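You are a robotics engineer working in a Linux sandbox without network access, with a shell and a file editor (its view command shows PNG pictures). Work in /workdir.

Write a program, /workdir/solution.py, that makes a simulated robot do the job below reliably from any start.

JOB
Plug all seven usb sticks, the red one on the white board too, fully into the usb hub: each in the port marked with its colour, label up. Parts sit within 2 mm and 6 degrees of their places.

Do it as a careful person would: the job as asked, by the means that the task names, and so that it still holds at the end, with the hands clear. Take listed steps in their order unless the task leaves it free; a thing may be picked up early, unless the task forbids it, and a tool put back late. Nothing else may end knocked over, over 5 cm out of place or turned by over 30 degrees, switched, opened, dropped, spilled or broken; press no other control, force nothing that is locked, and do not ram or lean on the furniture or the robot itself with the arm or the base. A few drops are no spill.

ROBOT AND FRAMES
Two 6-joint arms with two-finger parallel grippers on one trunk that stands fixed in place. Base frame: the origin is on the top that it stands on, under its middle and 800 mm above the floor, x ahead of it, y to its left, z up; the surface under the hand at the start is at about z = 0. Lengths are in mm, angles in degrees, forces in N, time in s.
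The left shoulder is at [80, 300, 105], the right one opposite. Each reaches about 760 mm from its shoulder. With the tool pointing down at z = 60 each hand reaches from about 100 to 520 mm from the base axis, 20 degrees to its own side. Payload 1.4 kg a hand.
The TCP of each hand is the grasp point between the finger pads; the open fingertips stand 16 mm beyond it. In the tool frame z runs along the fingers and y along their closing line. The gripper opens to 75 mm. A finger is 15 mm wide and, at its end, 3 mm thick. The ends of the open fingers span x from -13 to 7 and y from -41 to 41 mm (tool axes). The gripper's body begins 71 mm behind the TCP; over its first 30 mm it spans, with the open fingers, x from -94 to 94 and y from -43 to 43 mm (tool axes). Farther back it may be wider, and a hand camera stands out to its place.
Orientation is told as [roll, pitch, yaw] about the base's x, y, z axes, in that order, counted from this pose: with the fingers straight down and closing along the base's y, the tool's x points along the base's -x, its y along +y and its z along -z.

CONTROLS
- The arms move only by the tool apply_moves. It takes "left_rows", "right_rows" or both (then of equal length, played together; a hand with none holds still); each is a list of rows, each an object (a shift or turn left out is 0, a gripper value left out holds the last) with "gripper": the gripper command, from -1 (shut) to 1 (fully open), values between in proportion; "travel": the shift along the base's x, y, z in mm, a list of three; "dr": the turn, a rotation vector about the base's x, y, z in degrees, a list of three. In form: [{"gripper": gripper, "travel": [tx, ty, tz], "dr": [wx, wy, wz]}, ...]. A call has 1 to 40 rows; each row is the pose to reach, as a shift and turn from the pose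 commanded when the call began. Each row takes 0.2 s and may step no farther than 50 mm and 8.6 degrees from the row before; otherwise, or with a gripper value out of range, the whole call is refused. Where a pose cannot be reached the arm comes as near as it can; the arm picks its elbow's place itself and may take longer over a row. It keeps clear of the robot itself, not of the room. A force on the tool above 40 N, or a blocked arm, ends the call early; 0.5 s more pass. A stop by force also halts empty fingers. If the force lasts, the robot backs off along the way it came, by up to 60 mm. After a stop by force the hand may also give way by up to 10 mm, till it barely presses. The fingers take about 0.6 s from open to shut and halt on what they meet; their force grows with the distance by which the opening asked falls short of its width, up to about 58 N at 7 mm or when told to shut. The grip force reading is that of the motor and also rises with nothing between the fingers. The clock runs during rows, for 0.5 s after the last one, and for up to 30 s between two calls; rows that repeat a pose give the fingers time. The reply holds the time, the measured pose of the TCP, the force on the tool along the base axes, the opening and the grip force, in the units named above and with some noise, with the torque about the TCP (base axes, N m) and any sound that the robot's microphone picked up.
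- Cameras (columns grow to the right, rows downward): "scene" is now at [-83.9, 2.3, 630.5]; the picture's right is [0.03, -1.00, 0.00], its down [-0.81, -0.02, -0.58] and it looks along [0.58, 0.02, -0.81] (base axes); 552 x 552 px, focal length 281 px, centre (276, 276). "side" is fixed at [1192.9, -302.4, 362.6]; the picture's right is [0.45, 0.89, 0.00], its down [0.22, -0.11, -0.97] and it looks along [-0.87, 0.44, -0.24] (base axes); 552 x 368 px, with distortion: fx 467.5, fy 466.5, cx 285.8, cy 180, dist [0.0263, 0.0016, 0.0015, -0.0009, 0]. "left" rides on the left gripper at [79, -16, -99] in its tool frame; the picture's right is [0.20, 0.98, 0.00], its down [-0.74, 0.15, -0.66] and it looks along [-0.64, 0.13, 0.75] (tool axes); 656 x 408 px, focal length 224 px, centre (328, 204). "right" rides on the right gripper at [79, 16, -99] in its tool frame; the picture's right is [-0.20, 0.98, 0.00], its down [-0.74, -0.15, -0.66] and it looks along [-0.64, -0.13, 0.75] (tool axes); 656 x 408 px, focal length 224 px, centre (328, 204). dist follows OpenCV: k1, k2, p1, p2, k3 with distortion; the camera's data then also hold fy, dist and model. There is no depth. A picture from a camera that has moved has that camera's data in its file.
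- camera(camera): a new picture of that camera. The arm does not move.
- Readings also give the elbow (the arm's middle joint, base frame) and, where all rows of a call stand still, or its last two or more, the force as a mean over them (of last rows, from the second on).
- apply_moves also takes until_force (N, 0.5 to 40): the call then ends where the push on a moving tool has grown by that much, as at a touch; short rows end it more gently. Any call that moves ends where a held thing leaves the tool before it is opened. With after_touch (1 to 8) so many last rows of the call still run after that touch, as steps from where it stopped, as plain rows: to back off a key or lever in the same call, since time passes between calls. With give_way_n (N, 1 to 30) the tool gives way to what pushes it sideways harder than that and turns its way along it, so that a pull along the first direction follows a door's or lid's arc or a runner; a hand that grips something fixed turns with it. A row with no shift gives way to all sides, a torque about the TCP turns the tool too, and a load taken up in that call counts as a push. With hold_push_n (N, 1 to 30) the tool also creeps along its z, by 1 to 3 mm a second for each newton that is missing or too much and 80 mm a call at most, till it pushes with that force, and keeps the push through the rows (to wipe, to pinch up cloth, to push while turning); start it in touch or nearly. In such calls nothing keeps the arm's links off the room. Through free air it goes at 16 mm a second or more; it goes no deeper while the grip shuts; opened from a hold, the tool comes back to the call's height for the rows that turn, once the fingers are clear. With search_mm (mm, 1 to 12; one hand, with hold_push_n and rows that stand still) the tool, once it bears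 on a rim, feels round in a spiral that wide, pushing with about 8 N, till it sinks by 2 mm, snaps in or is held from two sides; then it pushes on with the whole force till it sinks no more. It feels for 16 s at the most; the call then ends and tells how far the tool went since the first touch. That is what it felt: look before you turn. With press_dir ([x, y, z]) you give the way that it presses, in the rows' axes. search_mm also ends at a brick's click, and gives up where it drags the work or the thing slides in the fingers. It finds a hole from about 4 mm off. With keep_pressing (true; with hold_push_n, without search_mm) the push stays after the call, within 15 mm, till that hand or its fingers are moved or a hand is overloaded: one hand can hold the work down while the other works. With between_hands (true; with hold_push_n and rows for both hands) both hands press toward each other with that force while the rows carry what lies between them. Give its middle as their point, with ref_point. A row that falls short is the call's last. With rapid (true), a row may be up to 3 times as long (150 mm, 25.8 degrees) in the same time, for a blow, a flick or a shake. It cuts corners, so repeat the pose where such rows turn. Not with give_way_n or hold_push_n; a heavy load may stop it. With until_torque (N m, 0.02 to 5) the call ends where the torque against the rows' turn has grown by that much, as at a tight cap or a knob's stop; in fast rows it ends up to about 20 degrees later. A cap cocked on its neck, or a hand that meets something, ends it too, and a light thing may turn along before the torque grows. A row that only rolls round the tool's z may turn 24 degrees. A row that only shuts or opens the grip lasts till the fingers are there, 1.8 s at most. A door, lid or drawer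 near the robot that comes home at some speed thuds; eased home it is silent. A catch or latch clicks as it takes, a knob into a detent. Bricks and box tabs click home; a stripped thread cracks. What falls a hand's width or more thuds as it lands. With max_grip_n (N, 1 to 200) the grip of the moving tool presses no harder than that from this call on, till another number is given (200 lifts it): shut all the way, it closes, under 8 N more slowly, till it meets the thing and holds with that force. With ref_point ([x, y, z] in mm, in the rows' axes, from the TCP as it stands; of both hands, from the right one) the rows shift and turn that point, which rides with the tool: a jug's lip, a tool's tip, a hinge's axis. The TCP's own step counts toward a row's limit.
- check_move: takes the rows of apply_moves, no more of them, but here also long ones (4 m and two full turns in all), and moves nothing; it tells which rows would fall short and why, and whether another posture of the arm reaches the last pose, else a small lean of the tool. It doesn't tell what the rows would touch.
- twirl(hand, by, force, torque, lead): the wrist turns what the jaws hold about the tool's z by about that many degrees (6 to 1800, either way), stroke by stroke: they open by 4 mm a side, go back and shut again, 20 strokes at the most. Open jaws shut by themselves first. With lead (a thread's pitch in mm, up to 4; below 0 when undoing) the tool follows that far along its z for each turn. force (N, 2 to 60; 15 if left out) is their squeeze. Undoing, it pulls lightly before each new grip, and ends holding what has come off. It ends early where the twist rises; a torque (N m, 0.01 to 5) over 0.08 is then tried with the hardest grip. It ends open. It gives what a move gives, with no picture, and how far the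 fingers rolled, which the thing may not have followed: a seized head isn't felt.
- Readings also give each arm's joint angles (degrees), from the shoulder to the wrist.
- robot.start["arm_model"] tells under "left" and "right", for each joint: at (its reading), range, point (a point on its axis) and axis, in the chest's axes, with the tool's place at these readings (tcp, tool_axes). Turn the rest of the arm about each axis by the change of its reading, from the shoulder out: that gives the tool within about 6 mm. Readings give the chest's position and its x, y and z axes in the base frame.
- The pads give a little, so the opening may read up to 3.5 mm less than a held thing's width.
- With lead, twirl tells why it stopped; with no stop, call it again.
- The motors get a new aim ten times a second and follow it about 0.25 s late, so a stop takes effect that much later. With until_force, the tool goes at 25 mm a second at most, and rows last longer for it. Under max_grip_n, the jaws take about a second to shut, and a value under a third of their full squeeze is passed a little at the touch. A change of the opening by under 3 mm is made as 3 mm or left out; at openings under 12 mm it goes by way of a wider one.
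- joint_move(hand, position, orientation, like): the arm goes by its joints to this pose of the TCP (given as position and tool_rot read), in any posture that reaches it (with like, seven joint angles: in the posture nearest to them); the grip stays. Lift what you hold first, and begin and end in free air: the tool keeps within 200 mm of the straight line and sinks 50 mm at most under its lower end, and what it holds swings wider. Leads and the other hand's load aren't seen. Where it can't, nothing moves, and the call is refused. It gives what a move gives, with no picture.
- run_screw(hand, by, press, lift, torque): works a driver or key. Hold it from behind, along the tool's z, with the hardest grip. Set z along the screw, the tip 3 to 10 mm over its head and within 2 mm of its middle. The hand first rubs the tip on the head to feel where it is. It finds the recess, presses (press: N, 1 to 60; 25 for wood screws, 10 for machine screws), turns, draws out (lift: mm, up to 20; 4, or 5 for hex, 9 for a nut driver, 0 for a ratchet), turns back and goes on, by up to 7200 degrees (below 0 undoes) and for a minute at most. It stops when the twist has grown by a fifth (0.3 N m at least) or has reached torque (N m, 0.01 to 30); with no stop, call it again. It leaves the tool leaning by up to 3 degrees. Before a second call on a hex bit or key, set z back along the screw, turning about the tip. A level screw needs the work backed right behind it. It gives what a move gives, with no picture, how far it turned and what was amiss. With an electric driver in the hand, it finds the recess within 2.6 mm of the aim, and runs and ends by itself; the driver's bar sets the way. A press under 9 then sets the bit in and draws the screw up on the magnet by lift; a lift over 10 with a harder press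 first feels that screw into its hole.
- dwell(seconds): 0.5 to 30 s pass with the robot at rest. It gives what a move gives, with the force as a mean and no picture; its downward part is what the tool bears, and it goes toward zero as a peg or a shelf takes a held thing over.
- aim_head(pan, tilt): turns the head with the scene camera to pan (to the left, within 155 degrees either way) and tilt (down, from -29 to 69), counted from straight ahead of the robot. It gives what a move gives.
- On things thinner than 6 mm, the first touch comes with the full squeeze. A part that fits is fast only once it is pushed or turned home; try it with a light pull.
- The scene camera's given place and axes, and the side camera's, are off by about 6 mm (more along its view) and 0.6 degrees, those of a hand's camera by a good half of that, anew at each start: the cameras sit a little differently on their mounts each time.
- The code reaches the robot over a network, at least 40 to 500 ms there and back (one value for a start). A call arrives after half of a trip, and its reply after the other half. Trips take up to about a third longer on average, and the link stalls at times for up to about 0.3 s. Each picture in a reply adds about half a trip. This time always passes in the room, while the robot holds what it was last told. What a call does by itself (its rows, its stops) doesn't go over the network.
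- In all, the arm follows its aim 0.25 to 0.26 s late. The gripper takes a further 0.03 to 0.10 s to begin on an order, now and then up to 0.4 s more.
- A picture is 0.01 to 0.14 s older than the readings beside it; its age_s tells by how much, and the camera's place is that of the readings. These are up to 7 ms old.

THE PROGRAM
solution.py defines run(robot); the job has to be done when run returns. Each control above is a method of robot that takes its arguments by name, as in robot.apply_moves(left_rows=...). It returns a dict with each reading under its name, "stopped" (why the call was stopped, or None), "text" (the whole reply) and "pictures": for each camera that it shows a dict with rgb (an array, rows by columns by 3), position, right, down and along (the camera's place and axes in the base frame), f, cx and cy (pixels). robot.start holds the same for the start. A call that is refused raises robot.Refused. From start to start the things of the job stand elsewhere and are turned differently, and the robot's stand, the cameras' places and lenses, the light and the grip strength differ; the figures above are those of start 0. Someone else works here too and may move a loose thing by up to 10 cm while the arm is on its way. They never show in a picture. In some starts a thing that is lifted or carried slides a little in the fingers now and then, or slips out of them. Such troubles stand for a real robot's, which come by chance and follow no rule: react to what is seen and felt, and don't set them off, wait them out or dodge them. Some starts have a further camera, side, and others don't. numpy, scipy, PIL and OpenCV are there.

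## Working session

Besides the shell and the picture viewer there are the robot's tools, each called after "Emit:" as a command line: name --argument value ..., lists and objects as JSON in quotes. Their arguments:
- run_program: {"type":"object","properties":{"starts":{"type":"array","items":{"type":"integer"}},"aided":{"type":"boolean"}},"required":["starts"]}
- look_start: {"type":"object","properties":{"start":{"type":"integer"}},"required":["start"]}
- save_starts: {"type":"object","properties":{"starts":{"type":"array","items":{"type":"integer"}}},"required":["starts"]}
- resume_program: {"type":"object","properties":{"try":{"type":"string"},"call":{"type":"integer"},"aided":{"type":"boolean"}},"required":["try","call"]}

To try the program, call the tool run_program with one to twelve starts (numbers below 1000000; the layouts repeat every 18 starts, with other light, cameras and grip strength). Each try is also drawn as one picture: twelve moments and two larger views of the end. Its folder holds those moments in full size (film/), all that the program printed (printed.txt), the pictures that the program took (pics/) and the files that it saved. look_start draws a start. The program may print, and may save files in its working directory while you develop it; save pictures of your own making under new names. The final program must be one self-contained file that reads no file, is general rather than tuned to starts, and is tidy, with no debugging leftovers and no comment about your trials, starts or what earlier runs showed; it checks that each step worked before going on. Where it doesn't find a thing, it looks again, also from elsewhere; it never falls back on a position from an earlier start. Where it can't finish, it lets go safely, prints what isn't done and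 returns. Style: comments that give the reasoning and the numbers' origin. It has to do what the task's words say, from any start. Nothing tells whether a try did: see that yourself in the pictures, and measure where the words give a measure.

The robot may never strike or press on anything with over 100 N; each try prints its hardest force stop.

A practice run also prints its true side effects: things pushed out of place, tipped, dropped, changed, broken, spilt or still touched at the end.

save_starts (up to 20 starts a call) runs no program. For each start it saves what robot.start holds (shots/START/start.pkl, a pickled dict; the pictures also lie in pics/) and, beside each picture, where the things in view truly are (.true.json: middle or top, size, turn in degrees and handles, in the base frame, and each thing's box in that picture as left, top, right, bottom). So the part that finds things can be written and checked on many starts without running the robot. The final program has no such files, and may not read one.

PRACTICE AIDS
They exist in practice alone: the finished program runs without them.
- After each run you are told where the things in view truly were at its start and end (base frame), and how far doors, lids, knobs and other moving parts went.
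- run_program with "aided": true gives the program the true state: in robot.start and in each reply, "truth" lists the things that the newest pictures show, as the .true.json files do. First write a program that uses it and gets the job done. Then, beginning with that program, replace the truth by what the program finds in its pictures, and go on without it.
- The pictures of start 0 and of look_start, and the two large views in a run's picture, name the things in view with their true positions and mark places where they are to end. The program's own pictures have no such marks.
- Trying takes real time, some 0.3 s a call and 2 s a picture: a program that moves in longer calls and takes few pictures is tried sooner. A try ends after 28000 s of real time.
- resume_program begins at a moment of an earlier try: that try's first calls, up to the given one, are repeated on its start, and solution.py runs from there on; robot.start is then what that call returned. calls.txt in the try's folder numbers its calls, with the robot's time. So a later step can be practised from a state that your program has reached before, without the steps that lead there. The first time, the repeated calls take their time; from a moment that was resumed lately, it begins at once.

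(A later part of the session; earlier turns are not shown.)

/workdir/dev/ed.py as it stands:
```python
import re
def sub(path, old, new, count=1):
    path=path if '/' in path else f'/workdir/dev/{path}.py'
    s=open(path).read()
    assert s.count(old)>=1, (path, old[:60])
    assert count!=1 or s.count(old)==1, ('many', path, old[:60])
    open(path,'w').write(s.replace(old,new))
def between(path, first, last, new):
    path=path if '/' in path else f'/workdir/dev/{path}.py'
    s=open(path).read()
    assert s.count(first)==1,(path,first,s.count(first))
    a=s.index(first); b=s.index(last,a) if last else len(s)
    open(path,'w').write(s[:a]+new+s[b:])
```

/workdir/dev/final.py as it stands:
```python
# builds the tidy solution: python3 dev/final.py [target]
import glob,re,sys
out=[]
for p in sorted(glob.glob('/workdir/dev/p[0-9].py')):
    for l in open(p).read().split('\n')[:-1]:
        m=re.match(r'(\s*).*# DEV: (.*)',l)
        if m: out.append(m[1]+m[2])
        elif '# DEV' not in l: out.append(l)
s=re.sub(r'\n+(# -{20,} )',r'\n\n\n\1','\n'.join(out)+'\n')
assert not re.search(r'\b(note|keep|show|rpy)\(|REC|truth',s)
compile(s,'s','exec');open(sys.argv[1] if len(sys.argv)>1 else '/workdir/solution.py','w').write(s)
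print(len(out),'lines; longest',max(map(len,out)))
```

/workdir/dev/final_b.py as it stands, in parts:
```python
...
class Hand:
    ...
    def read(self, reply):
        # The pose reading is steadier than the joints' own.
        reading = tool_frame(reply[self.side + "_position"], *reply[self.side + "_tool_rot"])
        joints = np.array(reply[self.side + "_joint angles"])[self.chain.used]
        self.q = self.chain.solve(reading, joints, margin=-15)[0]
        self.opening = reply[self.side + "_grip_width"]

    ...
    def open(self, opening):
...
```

```bash
cd /workdir; cat dev/p4.py
```

```text
# ---------------------------------------------------------------------------- the arms

# What is unknown about an arm, as mean and spread: six joint offsets (degrees), the camera's
# shift (mm) and turn on its mount, and how far shoulder, elbow and wrist bend (degrees per N m).
ERROR_MEAN = np.r_[np.zeros(12), 0.05, 0.4, 1.2]
ERROR_SPREAD = np.r_[np.full(6, 2.5), 3.5, 3.5, 7.0, np.full(3, 0.35), 0.1, 0.2, 0.4]
# Friction leaves each joint about this many degrees short of its aim. Shaking the aims by as
# much frees the joints; with these signs their effects at the fingertips nearly cancel.
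SHAKE = np.array([0.17, 0.3, -0.3, 0.4, 0.2, 0.2])
WIGGLE = np.outer((3, -2.2, 1.6, -1.1, 0.6, 0), SHAKE)
# Degrees by which each joint yields to a N m, in its servo and its gears together.
YIELD = np.array([0.8, 0.8, 0.8, 5.9, 5.9, 5.9])
# At this height of the TCP, fingers and stick pass 20 mm over the pins that stand behind the hub.
CARRY_HEIGHT = 92.0
# The left tool's poses (x, y, z, roll, pitch, yaw) for measuring the hub; the right one's mirror them.
HUB_VIEWS = ((-20, 0, 115, 0, -10, 0), (-20, 0, 95, 0, -25, -35), (-10, -20, 90, 0, -20, 30), (-10, 0, 95, -20, -5, 0),
             (-10, 0, 95, 20, -5, -10), (-25, 60, 85, 0, -20, 0), (-25, -60, 85, 0, -25, -20))


class Trouble(Exception):
    """A step did not work."""


def thinned(path, count):
    return path[np.linspace(0, len(path) - 1, min(len(path), count)).astype(int)]


class Hand:
    """One arm. All poses are true ones: readings are corrected by the arm's error model.

    A path is an array of joint readings to aim at, one after the other. The robot is commanded
    to each aim plus a small trim that makes up for the sag at the present place.
    """

    def __init__(self, robot, side):
        self.robot, self.side = robot, side
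        self.outward = 1 if side == "left" else -1
        self.chain = Chain(robot.start["arm_model"][side], np.array(robot.start["chest position"]))
        self.errors = ERROR_MEAN.copy()
        self.read(robot.start)
        self.start_afresh()
        self.mount = inv(self.chain.forward(self.q)[0]) @ camera_pose(robot.start["pictures"][side])
        self.held = self.width = self.partner = self.known_way = None

    def read(self, reply):
        # The pose reading is steadier than the joints' own.
        reading = tool_frame(reply[self.side + "_position"], *reply[self.side + "_tool_rot"])
        joints = np.array(reply[self.side + "_joint angles"])[self.chain.used]
        self.q = self.chain.solve(reading, joints, margin=-15)[0]
        self.opening = reply[self.side + "_grip_width"]
        self.force = np.array(reply[self.side + "_force"])  # DEV

    def start_afresh(self):
        """Counts on from where the arm is, as the robot does after a stop."""
        self.aim = self.command = self.q
        self.trim = np.zeros(6)

    def bend(self, q, errors=None):
        errors = self.errors if errors is None else errors
        return errors[:6] + self.chain.weight_torques(q) * np.r_[0, errors[12:15], errors[14], 0]

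    def true_pose(self, q, errors=None):
        return self.chain.forward(q + self.bend(q, errors))[0]

    @property
    def pose(self):
        return self.true_pose(self.q)

    def distance_to(self, q):
        """The largest shift (mm) or turn (degrees) between the tool and its pose at the readings q."""
        return np.abs(gap(self.true_pose(q), self.pose)).max()

    def camera_in_tool(self, errors=None):
        return self.mount @ nudge((self.errors if errors is None else errors)[6:12])

    def joints_for(self, T, near=None):
        """The joint readings that bring the tool nearest to T, and the miss."""
        return self.chain.solve(T, self.chain.first_guess(T) if near is None else near, self.bend, margin=2.0)

    def at_station(self, bearing, radius, height, pitch=-5.0, turn=0.0):
        """A tool pose told from the arm's foot; bearing and turn count outward."""
        return (frame((*self.chain.foot, 0), yaw=self.outward * bearing)
                @ tool_frame((radius, 0, height), 0, pitch, self.outward * turn))

    def look(self):
        view = View(self.robot.camera(camera=self.side)["pictures"][self.side], self.pose @ self.camera_in_tool())
        tool = inv(self.camera_in_tool())
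        for part in (*fingers(BLADE, self.opening), *fingers(SHANK, self.opening)):
            view.hide(tool, part, 2)
        # The gripper's body fills the picture behind the fingers' roots.
        view.hide(tool, [(x, y, -62) for x in (10, -94) for y in (-50, 50)], 3)
        return view

    def line(self, T, step=30.0, start=None):
        """The path along a straight line to T, in steps of at most step mm."""
        start = self.aim if start is None else start
        first = self.true_pose(start)
        way = gap(T, first)
        count = int(max(np.linalg.norm(way[:3]) / step, np.linalg.norm(way[3:]) / 7)) + 1
        return self.joints_for(np.array([moved(first, way * k / count) for k in range(1, count + 1)]), start)[0]

    def swing(self, start, end):
        """The path by the joints between two postures, lifted where it would dip."""
        share = np.linspace(0, 1, int(np.abs(end - start).max() / 6) + 2)[1:, None]
        path = start + share * (end - start)
        poses = self.true_pose(path)
        heights = self.true_pose(np.array([start, end]))[:, 2, 3]
        poses[:, 2, 3] = np.maximum(poses[:, 2, 3], min(heights.max(), CARRY_HEIGHT) * 4 * (share * (1 - share))[:, 0]
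                                    + heights.min() * (1 - 2 * share[:, 0]) ** 2)
        return self.joints_for(poses, path)[0]

    def ways_up(self, q):
        """Pairs of paths, up from the posture q and on to where the arm can swing round freely."""
        T = self.true_pose(q)
        # That is at middle reach and well away from the trunk, which stands 100 degrees inward.
        bearing = self.outward * self.chain.axes[0, 2] * q[0]
        is_free = bearing > -46 and 200 < np.linalg.norm(T[:2, 3] - self.chain.foot) < 440
        free = np.r_[self.joints_for(self.at_station(max(bearing, -45), 330, CARRY_HEIGHT + 15))[0][:5], q[5]]
        # Close to its own foot the arm cannot rise so high; there it is enough to clear the hub.
        for rise in sorted({max(0.0, height - T[2, 3]) for height in (CARRY_HEIGHT, HUB_SIZE[2] + 24)}, reverse=True):
            for top in (raised(T, rise), back(T, rise / max(0.7, -T[2, 2])))[:1 + (rise > 5)]:
                up = np.vstack([q, self.line(top, start=q)])
                yield up, up[-1:] if is_free else np.vstack([up[-1], self.swing(up[-1], free)])

    def way_out(self):
        """The first of the ways up that the robot can follow from here, or else what it can of the last."""
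        if self.known_way is None or self.known_way[0] is not self.aim:
            for path in map(np.vstack, self.ways_up(self.aim)):
                reached = self.reaches(path)
                if reached[1:].all():
                    break
            if not reached[1:].all(): note("   ?? no clean way out", self.side, reached * 1)  # DEV
            reached[-1] = True
            self.known_way = self.aim, path[reached]
        return self.known_way[1]

    def route(self, T, then=()):
        """Paths over everything on the table and down to T, or None if the robot cannot follow any.

        The path then must also be in reach from there.
        """
        goal, miss = self.joints_for(T)
        if miss > 15:
            return None
        out = self.way_out()
        for up, aside in self.ways_up(goal):
            across = self.swing(out[-1], aside[-1])
            # The robot checks 40 rows at a time, so the parts in the air are thinned.
            ending = np.vstack([thinned(aside[::-1], 14), up[::-1], *then])
            lead_in = thinned(np.vstack([out, across]), 38 - len(ending))
            reached = self.reaches(np.vstack([lead_in, ending]))[-len(ending):]
            if reached.all():
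                return np.vstack([out, across, aside[::-1]]), up[::-1]
            if not reached[-1 - len(then):].all():
                break
        return None

    def rows(self, path):
        start, poses = self.chain.forward(self.command)[0], self.chain.forward(path)[0]
        steps = [gap(T, start) for T in poses]
        # A turn past 180 degrees must be told as such, not as a smaller one the other way round.
        for last, step in zip(steps, steps[1:]):
            if np.linalg.norm(step[3:] - last[3:]) > 180:
                step[3:] *= 1 - 360 / np.linalg.norm(step[3:])
        return [{"travel": step[:3].tolist(), "dr": step[3:].tolist()} for step in steps]

    def reaches(self, path):
        """Asks the robot which rows of a path it reaches without meeting itself."""
        try:
            text = self.robot.check_move(**{self.side + "_rows": self.rows(path)})["text"]
        except self.robot.Refused:
            return np.zeros(len(path), bool)
        short = re.search(r"fall short: row ([\d, ]+)", text)
        return ~np.isin(np.arange(len(path)) + 1, [int(k) for k in short[1].split(",")] if short else [])

    def follow(self, path, opening=None, **options):
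        """Plays a path, in rows that keep well within the robot's 50 mm and 8.6 degrees."""
        path, commands = np.atleast_2d(path), [self.command]
        for q in path + self.trim:
            poses = self.chain.forward(np.linspace(commands[-1], q, 5))[0]
            steps = np.array([gap(b, a) for a, b in zip(poses, poses[1:])])
            effort = (np.linalg.norm(steps.reshape(4, 2, 3), axis=2) / (45, 7.5)).max()
            commands += list(np.linspace(commands[-1], q, int(4 * effort) + 2)[1:])
        commands = np.array(commands[1:])
        while len(commands):
            rows = self.rows(commands[:40])
            # Rotation vectors are ambiguous near half a turn, so a call ends well before that.
            count = next((k for k, row in enumerate(rows) if np.linalg.norm(row["dr"]) > 110), len(rows))
            if opening is not None:
                rows[0]["gripper"] = float(np.clip(opening / 37.5 - 1, -1, 1))
            try:
                reply = self.robot.apply_moves(**{self.side + "_rows": rows[:count]}, **options)
            except self.robot.Refused as refusal:
                raise Trouble(str(refusal)) from refusal
            self.read(reply)
            if "out of reach" in reply["text"] or "leant" in reply["text"]: note("   ??", self.side, [l[:130] for l in reply["text"].split("\n") if "out of reach" in l or "leant" in l], quiet="leant" not in reply["text"])  # DEV
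            if reply["stopped"]:
                self.start_afresh()
                raise Trouble(reply["stopped"])
            short = re.search(r"out of reach.*?row (\d+).*?short by ([\d.]+) mm", reply["text"])
            if short and float(short[2]) <= 6:
                # The call ends at that row, and the robot counts on from as far as it got on the way there.
                ends = np.vstack([self.command, commands])[int(short[1]) - 1:][:2]
                length = np.linalg.norm(np.diff(self.chain.forward(ends)[0][:, :3, 3], axis=0))
                self.command = ends[1] + (ends[0] - ends[1]) * float(short[2]) / max(length, float(short[2]), 0.1)
                self.aim = self.command - self.trim
                return
            if "out of reach" in reply["text"]:
                self.start_afresh()
                return
            self.command, commands = commands[count - 1], commands[count:]
        self.aim = path[-1]

    def creep(self, path):
        """Plays a path nearby without the rows that are out of reach, as such a row would end it."""
        reached = np.concatenate([self.reaches(part + self.trim) for part in np.array_split(path, len(path) // 40 + 1)])
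        if not reached.all(): note("   dropped rows", np.nonzero(~reached)[0], "of", len(path), quiet=True)  # DEV
        if reached.any():
            self.follow(path[reached])

    def travel(self, T, opening=None):
        paths = self.route(T)
        if paths is None:
            raise Trouble("there is no way for the arm")
        over, down = paths
        self.trim = np.zeros(6)
        self.follow(np.vstack([over, over[-1] + WIGGLE]), opening)
        if self.distance_to(over[-1]) > 4:
            note("   ?? off", self.side, gap(self.true_pose(over[-1]), self.pose).round(1), quiet=True)  # DEV
            # It may still be swinging.
            self.follow(np.vstack([[over[-1]] * 4, over[-1] + WIGGLE]))
            if self.distance_to(over[-1]) > 4: note("   ?? still off", self.side, gap(self.true_pose(over[-1]), self.pose).round(1), quiet=self.distance_to(over[-1]) < 12)  # DEV
        # Up here the arm is free, so it stands where it is commanded.
        self.start_afresh()
        if self.distance_to(over[-1]) > 25:
            raise Trouble("the arm was held up on its way")
        if np.abs(down - self.q).max() > 1.5:
            self.follow(down)

    def glide(self, T, step):
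        """Goes straight to T and works the joints through their friction there."""
        path = self.line(T, step)
        self.creep(np.vstack([path[:-1], path[-1] + WIGGLE]))

    def settle(self, T, step=15.0, tolerance=1.2):
        """Goes to T through free air and trims what is left, up to the width of the joints' friction."""
        for _ in range(3):
            self.glide(T, step)
            self.trim = np.clip(self.trim + 0.7 * (self.aim - self.q), -0.6, 0.6)
            miss = np.linalg.norm(gap(T, self.pose)[:3])
            if miss < tolerance:
                return
        # At full stretch, friction alone can leave the hand 6 mm off.
        if miss > 9:
            raise Trouble("the hand does not get to its place")

    def lead(self, q, point, force):
        """How far the aims must lead the joints q to exert a force on a point, the tool staying as it is."""
        _, points, axes = self.chain.forward(q + self.bend(q))
        return YIELD * (axes * np.cross(point - points, force[..., None, :])).sum(-1) / 1000

    def close(self, limits):
        for limit in limits:
            self.follow(self.aim, 0, max_grip_n=limit)

    def open(self, opening):
        self.held = None
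        for _ in range(3):
            # The call may be stopped as the stick leaves the fingers.
            with contextlib.suppress(Trouble):
                self.follow(self.aim, opening)
            if self.opening > opening - 5:
                return

    def park(self):
        """Goes out to the arm's own side, clear of the other arm; tells whether it had to move."""
        T = self.at_station(20, 330, 130)
        away = np.linalg.norm(gap(T, self.pose)[:3]) > 30
        if away:
            try:
                self.travel(T)
            except Trouble:
                # From where it was stopped, the way is planned anew.
                self.travel(T)
        return away


def fit_fingers(view, T, opening):
    """The tool's pose in the camera's frame, from the fingertips' outlines; T is good to 6 mm."""
    prior = T
    for blur in (5.0, 2.5, 1.2, 0.8):
        image = cv2.GaussianBlur(view.rgb, (0, 0), np.sqrt(blur ** 2 - BLUR ** 2))
        patches = []
        for blade in fingers(BLADE, opening):
            tip = view.project(T, blade[:4]).mean(0)
            uv = np.round(tip).astype(int) + np.mgrid[-22:23, -22:15].reshape(2, -1).T

            def inside(P, uv=uv, blade=blade):
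                corners = view.project(P, blade)
                corners = corners[cv2.convexHull(corners.astype(np.float32), returnPoints=False)[:, 0]]
                normals = (np.roll(corners, -1, 0) - corners)[:, ::-1] * (-1, 1)
                normals /= np.linalg.norm(normals, axis=1, keepdims=True)
                return (uv @ normals.T - (corners * normals).sum(1)).min(1)

            near = np.abs(inside(T)) < 3 + 2.5 * blur
            a, b = ((uv - tip) / 20).T

            def draw(P, near=near, a=a, b=b, inside=inside):
                free = ndtr(-inside(P) / blur)
                return np.stack([np.ones(len(a)), free, free * a, free * b, free * a * a, free * b * b], -1)[near]

            patches.append((image[uv[near, 1], uv[near, 0]], draw))
        T = match_layers(patches, T, within((6, 6, 6, 0.01, 0.01, 0.01)), prior, 5)[0]
    return T


class HubSurvey:
    """The hub's pose and both arms' errors, fitted together to what the hand cameras see."""

    def __init__(self, hands, pose, order):
        self.hands, self.order, self.marks = hands, order, hub_marks(order)
        self.place = np.r_[pose[:2, 3], heading(pose)]
        # The scene camera's own error is about 10 mm and a degree on the table.
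        self.mean = np.r_[ERROR_MEAN, ERROR_MEAN, self.place]
        self.spread = np.r_[ERROR_SPREAD, ERROR_SPREAD, 10, 10, 1.0]
        self.sightings = {hand: [] for hand in hands}
        self.fingertips = {}

    @property
    def pose(self):
        return frame((*self.place[:2], 0), yaw=self.place[2])

    @property
    def corners(self):
        return carry(self.pose, [(x, y * HUB_SIZE[1], z) for x in (0, HUB_SIZE[0]) for y in (-0.5, 0.5)
                                 for z in (0, HUB_SIZE[2])])

    def is_under(self, S):
        x, y, _ = carry(inv(self.pose), middle_of(S))
        return -5 < x < HUB_SIZE[0] + 5 and abs(y) < HUB_SIZE[1] / 2 + 5

    def port(self, colour):
        return frame((0, port_y(colour, self.order), PORT_Z))

    def sight(self, hand, view):
        """Fits the hub in a hand's picture and learns from it."""
        guess, known = inv(view.pose) @ self.pose, len(self.sightings[hand])
        # An arm's first guess can be more than a port off, so the neighbouring places compete.
        shifts = [0] if known else np.arange(-3, 4) * 0.7 * PORT_PITCH
        fits = [fit_hub(view, guess @ frame((0, y, 0)), self.marks, 50 if known < 2 else 25) for y in shifts]
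        fits = [fit_hub(view, fit[0], self.marks, 8) for fit in sorted(filter(None, fits), key=lambda f: -f[2])[:2]]
        fit = max(filter(None, fits), key=lambda f: f[2], default=None)
        note("   hub", hand.side, [f and round(f[2], 2) for f in fits], quiet=True)  # DEV
        if fit is None or fit[2] < (0.8 if known else 1.6):
            return
        # The error model itself is good to about 0.5 mm and 0.1 degrees.
        scatter = np.linalg.inv(fit[1] + 1e-3 * np.eye(6)) + np.diag(np.repeat((0.5, 0.1), 3) ** 2)
        self.sightings[hand].append((hand.q, fit[0], np.linalg.cholesky(np.linalg.inv(scatter)).T))
        self.adjust()

    def learn_fingers(self, hand, views):
        """The fingers stay put in the pictures, so in the mean of them all they stand out alone."""
        mean = copy.copy(views[0])
        mean.rgb = np.mean([view.rgb for view in views], 0)
        self.fingertips[hand] = carry(fit_fingers(mean, inv(hand.camera_in_tool()), hand.opening), TIP)
        self.adjust()

    def adjust(self):
        def misses(x):
            hub, out = frame((*x[-3:-1], 0), yaw=x[-1]), [(x - self.mean) / self.spread]
            for hand, errors in zip(self.hands, np.split(x[:-3], 2)):
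                camera = hand.camera_in_tool(errors)
                if hand in self.fingertips:
                    out.append((carry(camera, self.fingertips[hand]) - TIP) / 0.4)
                tools = hand.true_pose(np.reshape([q for q, _, _ in self.sightings[hand]], (-1, 6)), errors)
                out += [weight @ offset(inv(tool @ camera @ T) @ hub)
                        for tool, (_, T, weight) in zip(tools, self.sightings[hand])]
            return np.concatenate(out)

        x = np.r_[self.hands[0].errors, self.hands[1].errors, self.place]
        fit = least_squares(misses, x, x_scale=self.spread, loss="soft_l1", f_scale=4, max_nfev=12, ftol=1e-3)
        (self.hands[0].errors, self.hands[1].errors), self.place = np.split(fit.x[:-3], 2), fit.x[-3:]
        self.cost = fit.cost  # DEV

    def calibrate(self, hand):
        """Looks at the hub with the wrist turned every way, which tells the joints' errors apart."""
        side, views = hand.outward, []
        for x, y, z, roll, pitch, yaw in HUB_VIEWS:
            # The middle of the views is 210 mm inward of the arm's foot, or at the hub's end.
            y = np.clip(hand.chain.foot[1] - side * 210 - self.place[1], -130, 130) + side * y
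            try:
                hand.travel(self.pose @ tool_frame((x, y, z), side * roll, pitch, side * yaw))
            except Trouble as e:  # DEV: except Trouble:
                note("   cal skipped", hand.side, y, e)  # DEV
                continue
            views.append(hand.look())
            self.sight(hand, views[-1])
        if len(self.sightings[hand]) >= 3:
            self.learn_fingers(hand, views)
        note("cal", hand.side, len(self.sightings[hand]), hand.errors.round(1), self.place.round(1), round(self.cost), quiet=True)  # DEV
        hand.park()
        return hand in self.fingertips
```

```bash
cd /workdir; grep -l pendant shots/*/pics/*.true.json shots/*/*.true.json runs/03[3-6]*/pics/*.true.json 2>/dev/null | head; ls runs/036_start453; ls runs/036_start453/film; python3 - <<'E'
import json,glob
seen={}
for f in sorted(glob.glob('/workdir/runs/036_start453/pics/*.json')+glob.glob('/workdir/shots/*/pics/*.true.json')):
    s=open(f).read()
    if 'pendant' in s:
        d=json.loads(s); print(f,[(t['name'],t.get('centre'),t.get('size')) for t in (d if isinstance(d,list) else d.get('things',[])) if 'pend' in t['name'] or 'white plastic' in t['name']])
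E
```

```text
shots/11/pics/000_left.true.json
shots/11/pics/000_right.true.json
shots/11/pics/000_scene.true.json
shots/11/pics/000_side.true.json
shots/13/pics/000_left.true.json
shots/13/pics/000_right.true.json
shots/13/pics/000_scene.true.json
shots/13/pics/000_side.true.json
calls.txt
film
film.png
kept.pkl
log.pkl
notes.txt
pics
printed.txt
solution.py
00_0s.png
01_17s.png
02_38s.png
03_63s.png
04_88s.png
05_106s.png
06_140s.png
07_169s.png
08_248s.png
09_299s.png
10_354s.png
11_430s.png
/workdir/shots/11/pics/000_left.true.json [('white plastic board', [553.0, 358.0, 6.0], [328.0, 331.0, 13.0]), ('pendant reverse key', [540.0, 117.0, 26.0], None)]
/workdir/shots/11/pics/000_right.true.json [('white plastic board', [553.0, 358.0, 6.0], [328.0, 331.0, 13.0]), ('pendant reverse key', [540.0, 117.0, 26.0], None)]
/workdir/shots/11/pics/000_scene.true.json [('white plastic board', [553.0, 358.0, 6.0], [328.0, 331.0, 13.0]), ('pendant reverse key', [540.0, 117.0, 26.0], None)]
/workdir/shots/11/pics/000_side.true.json [('white plastic board', [553.0, 358.0, 6.0], [328.0, 331.0, 13.0]), ('pendant reverse key', [540.0, 117.0, 26.0], None)]
/workdir/shots/13/pics/000_left.true.json [('white plastic board', [539.0, 429.0, 6.0], [328.0, 331.0, 13.0]), ('pendant reverse key', [540.0, 117.0, 26.0], None)]
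/workdir/shots/13/pics/000_right.true.json [('white plastic board', [539.0, 429.0, 6.0], [328.0, 331.0, 13.0]), ('pendant reverse key', [540.0, 117.0, 26.0], None)]
/workdir/shots/13/pics/000_scene.true.json [('white plastic board', [539.0, 429.0, 6.0], [328.0, 331.0, 13.0]), ('pendant reverse key', [540.0, 117.0, 26.0], None)]
/workdir/shots/13/pics/000_side.true.json [('white plastic board', [539.0, 429.0, 6.0], [328.0, 331.0, 13.0]), ('pendant reverse key', [540.0, 117.0, 26.0], None)]
```

```bash
cd /workdir; python3 - <<'E'
import sys; sys.path.insert(0,'dev')
from ed import sub
sub('p5',"# The grips reach 640 mm from an arm's axis. Lying on its side, the shut hand clears the ground up to 745 mm.",
 "# By the arm model, grips reach about 640 mm from an arm's axis, and shut fingers that lean far sideways about 745.")
E
python3 dev/final.py; cp solution.py dev/final_c.py; mkdir -p dev/v9; cp dev/p?.py dev/v9; python3 -m pyflakes solution.py 2>&1 | head; grep -n -i -E "trial|start [0-9]|earlier run|DEV|open\(" solution.py | head; diff dev/final_a.py solution.py
```

```text
2112 lines; longest 120
python3.13: No module named pyflakes
1043:    def open(self, opening):
1902:        hand.open(grip.release)
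2039:                hand.open(40)
1273c1273,1276
<     """The shut fingertips set on a stick's top at x, to drag it. In the planning it stands for a grip."""
---
>     """The shut fingertips set on a stick's top at x, to drag it. In the planning it stands for a grip.
> 
>     Leaning fingers may reach some mm beyond the stick's axis: if they miss its top, they then hook it.
>     """
1277c1280
<     def __init__(self, x, turn, roll, pitch):
---
>     def __init__(self, x, turn, roll, pitch, beyond=0):
1279c1282,1283
<         self.pose[:2, 3] = (x, 0) - carry(self.pose, TIP - (pitch / 10, 0, 0))[:2]
---
>         onward = beyond * self.pose[:2, 2] / np.linalg.norm(self.pose[:2, 2])
>         self.pose[:2, 3] = (x, 0) + onward - carry(self.pose, TIP - (pitch / 10, 0, 0))[:2]
1295a1300,1302
> # By the arm model, grips reach about 640 mm from an arm's axis, and shut fingers that lean far sideways about 745.
> GRIP_REACH = 640.0
> FAR_POKES = [Poke(-20, turn, roll, 0, 7) for turn in range(0, 360, 15) for roll in (45, -45, 54, -54, 62, -62)]
1467,1468c1474,1475
<         A flat stick is dragged 60 mm toward open ground. One that stands on its edge is pulled
<         over, if there is room then away from its label_side, so that the label comes up.
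---
>         A flat stick is dragged 60 mm toward open ground within reach. One that stands on its edge is
>         pulled over, if there is room then away from its label_side, so that the label comes up.
1477a1485,1487
>         middles = carry_each(strokes, STICK_AXIS)[..., 1, :2]
>         spare = GRIP_REACH - np.min([np.linalg.norm(middles - hand.chain.foot, axis=-1) for hand in self.hub.hands], 0)
>         room, pokes = np.minimum(room, spare), FAR_POKES if spare[0, 0] < 50 else POKES
1484,1485c1494,1495
<         poses, ways = strokes.reshape(-1, 4, 4), [(hand, poke) for hand in self.hub.hands for poke in POKES]
<         rows = self.reach_costs(poses, POKES) + self.room_costs(poses, others, POKES)
---
>         poses, ways = strokes.reshape(-1, 4, 4), [(hand, poke) for hand in self.hub.hands for poke in pokes]
>         rows = self.reach_costs(poses, pokes) + self.room_costs(poses, others, pokes)
1487c1497
<         rows += (worth[:, None] + self.sight_costs(level, POKES) + self.doubt_costs(start, ways)
---
>         rows += (worth[:, None] + self.sight_costs(level, pokes) + self.doubt_costs(start, ways)
1535a1546,1549
> def report(colour, trouble):
>     print(f"The {colour} stick needs another go: {trouble}")
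> 
> 
1550a1565,1571
> def overexposed(view, T):
>     """Whether most of the top of the stick at T is as bright as the camera can tell."""
>     top = [(x, y, BODY_HALF_HEIGHT) for x in range(-36, -3, 4) for y in (-6, 0, 6)]
>     uv = view.project(T, top).astype(np.float32)
>     return np.median(cv2.remap(view.rgb, uv[None], None, cv2.INTER_NEAREST).mean(-1)) > 249
> 
> 
1559a1581,1583
>         if kind == "white" and overexposed(view, fit[0]):
>             # Glare leaves as little as a tenth of the thin lettering, so the outline has to fit well instead.
>             sure = sure or fit[1] > 0.08 and close > 0.3 and fit[2] < 0.55
1655c1679
<                 for x, y in itertools.product((130, 370, 610), (-330, -90, 150, 390)):
---
>                 for x, y in (*itertools.product((130, 370, 610), (-330, -90, 150, 390)), (820, 350)):
1678,1679c1702,1703
<         """The next place to look for a stick; where none is left, the table is surveyed anew."""
<         if not self.leads_for(colour) and self.searches[colour] < 3:
---
>         """Takes the next place to look for a stick, if there is any even after three more surveys."""
>         while not self.leads_for(colour) and self.searches[colour] < 3:
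1684,1686c1708,1710
<         if not self.leads_for(colour):
<             raise Lost("it is nowhere to be seen")
<         return self.leads[colour].pop(0)
---
>         if self.leads[colour]:
>             self.sticks[colour] = self.leads[colour].pop(0)
>         return colour in self.sticks
1805a1830,1832
>             # An arm's heights are 10 mm off at most, so beyond that it has not come down.
>             if rise > 15:
>                 break
2030a2058
>             report(colour, trouble)
2043,2045c2071
<                 else:
<                     if colour not in self.sticks:
<                         self.sticks[colour] = self.search(colour)
---
>                 elif colour in self.sticks or self.search(colour):
2047c2073,2076
<             except Lost:
---
>                 else:
>                     return
>             except Lost as trouble:
>                 report(colour, trouble)
2052c2081,2082
<             except Trouble:
---
>             except Trouble as trouble:
>                 report(colour, trouble)
```

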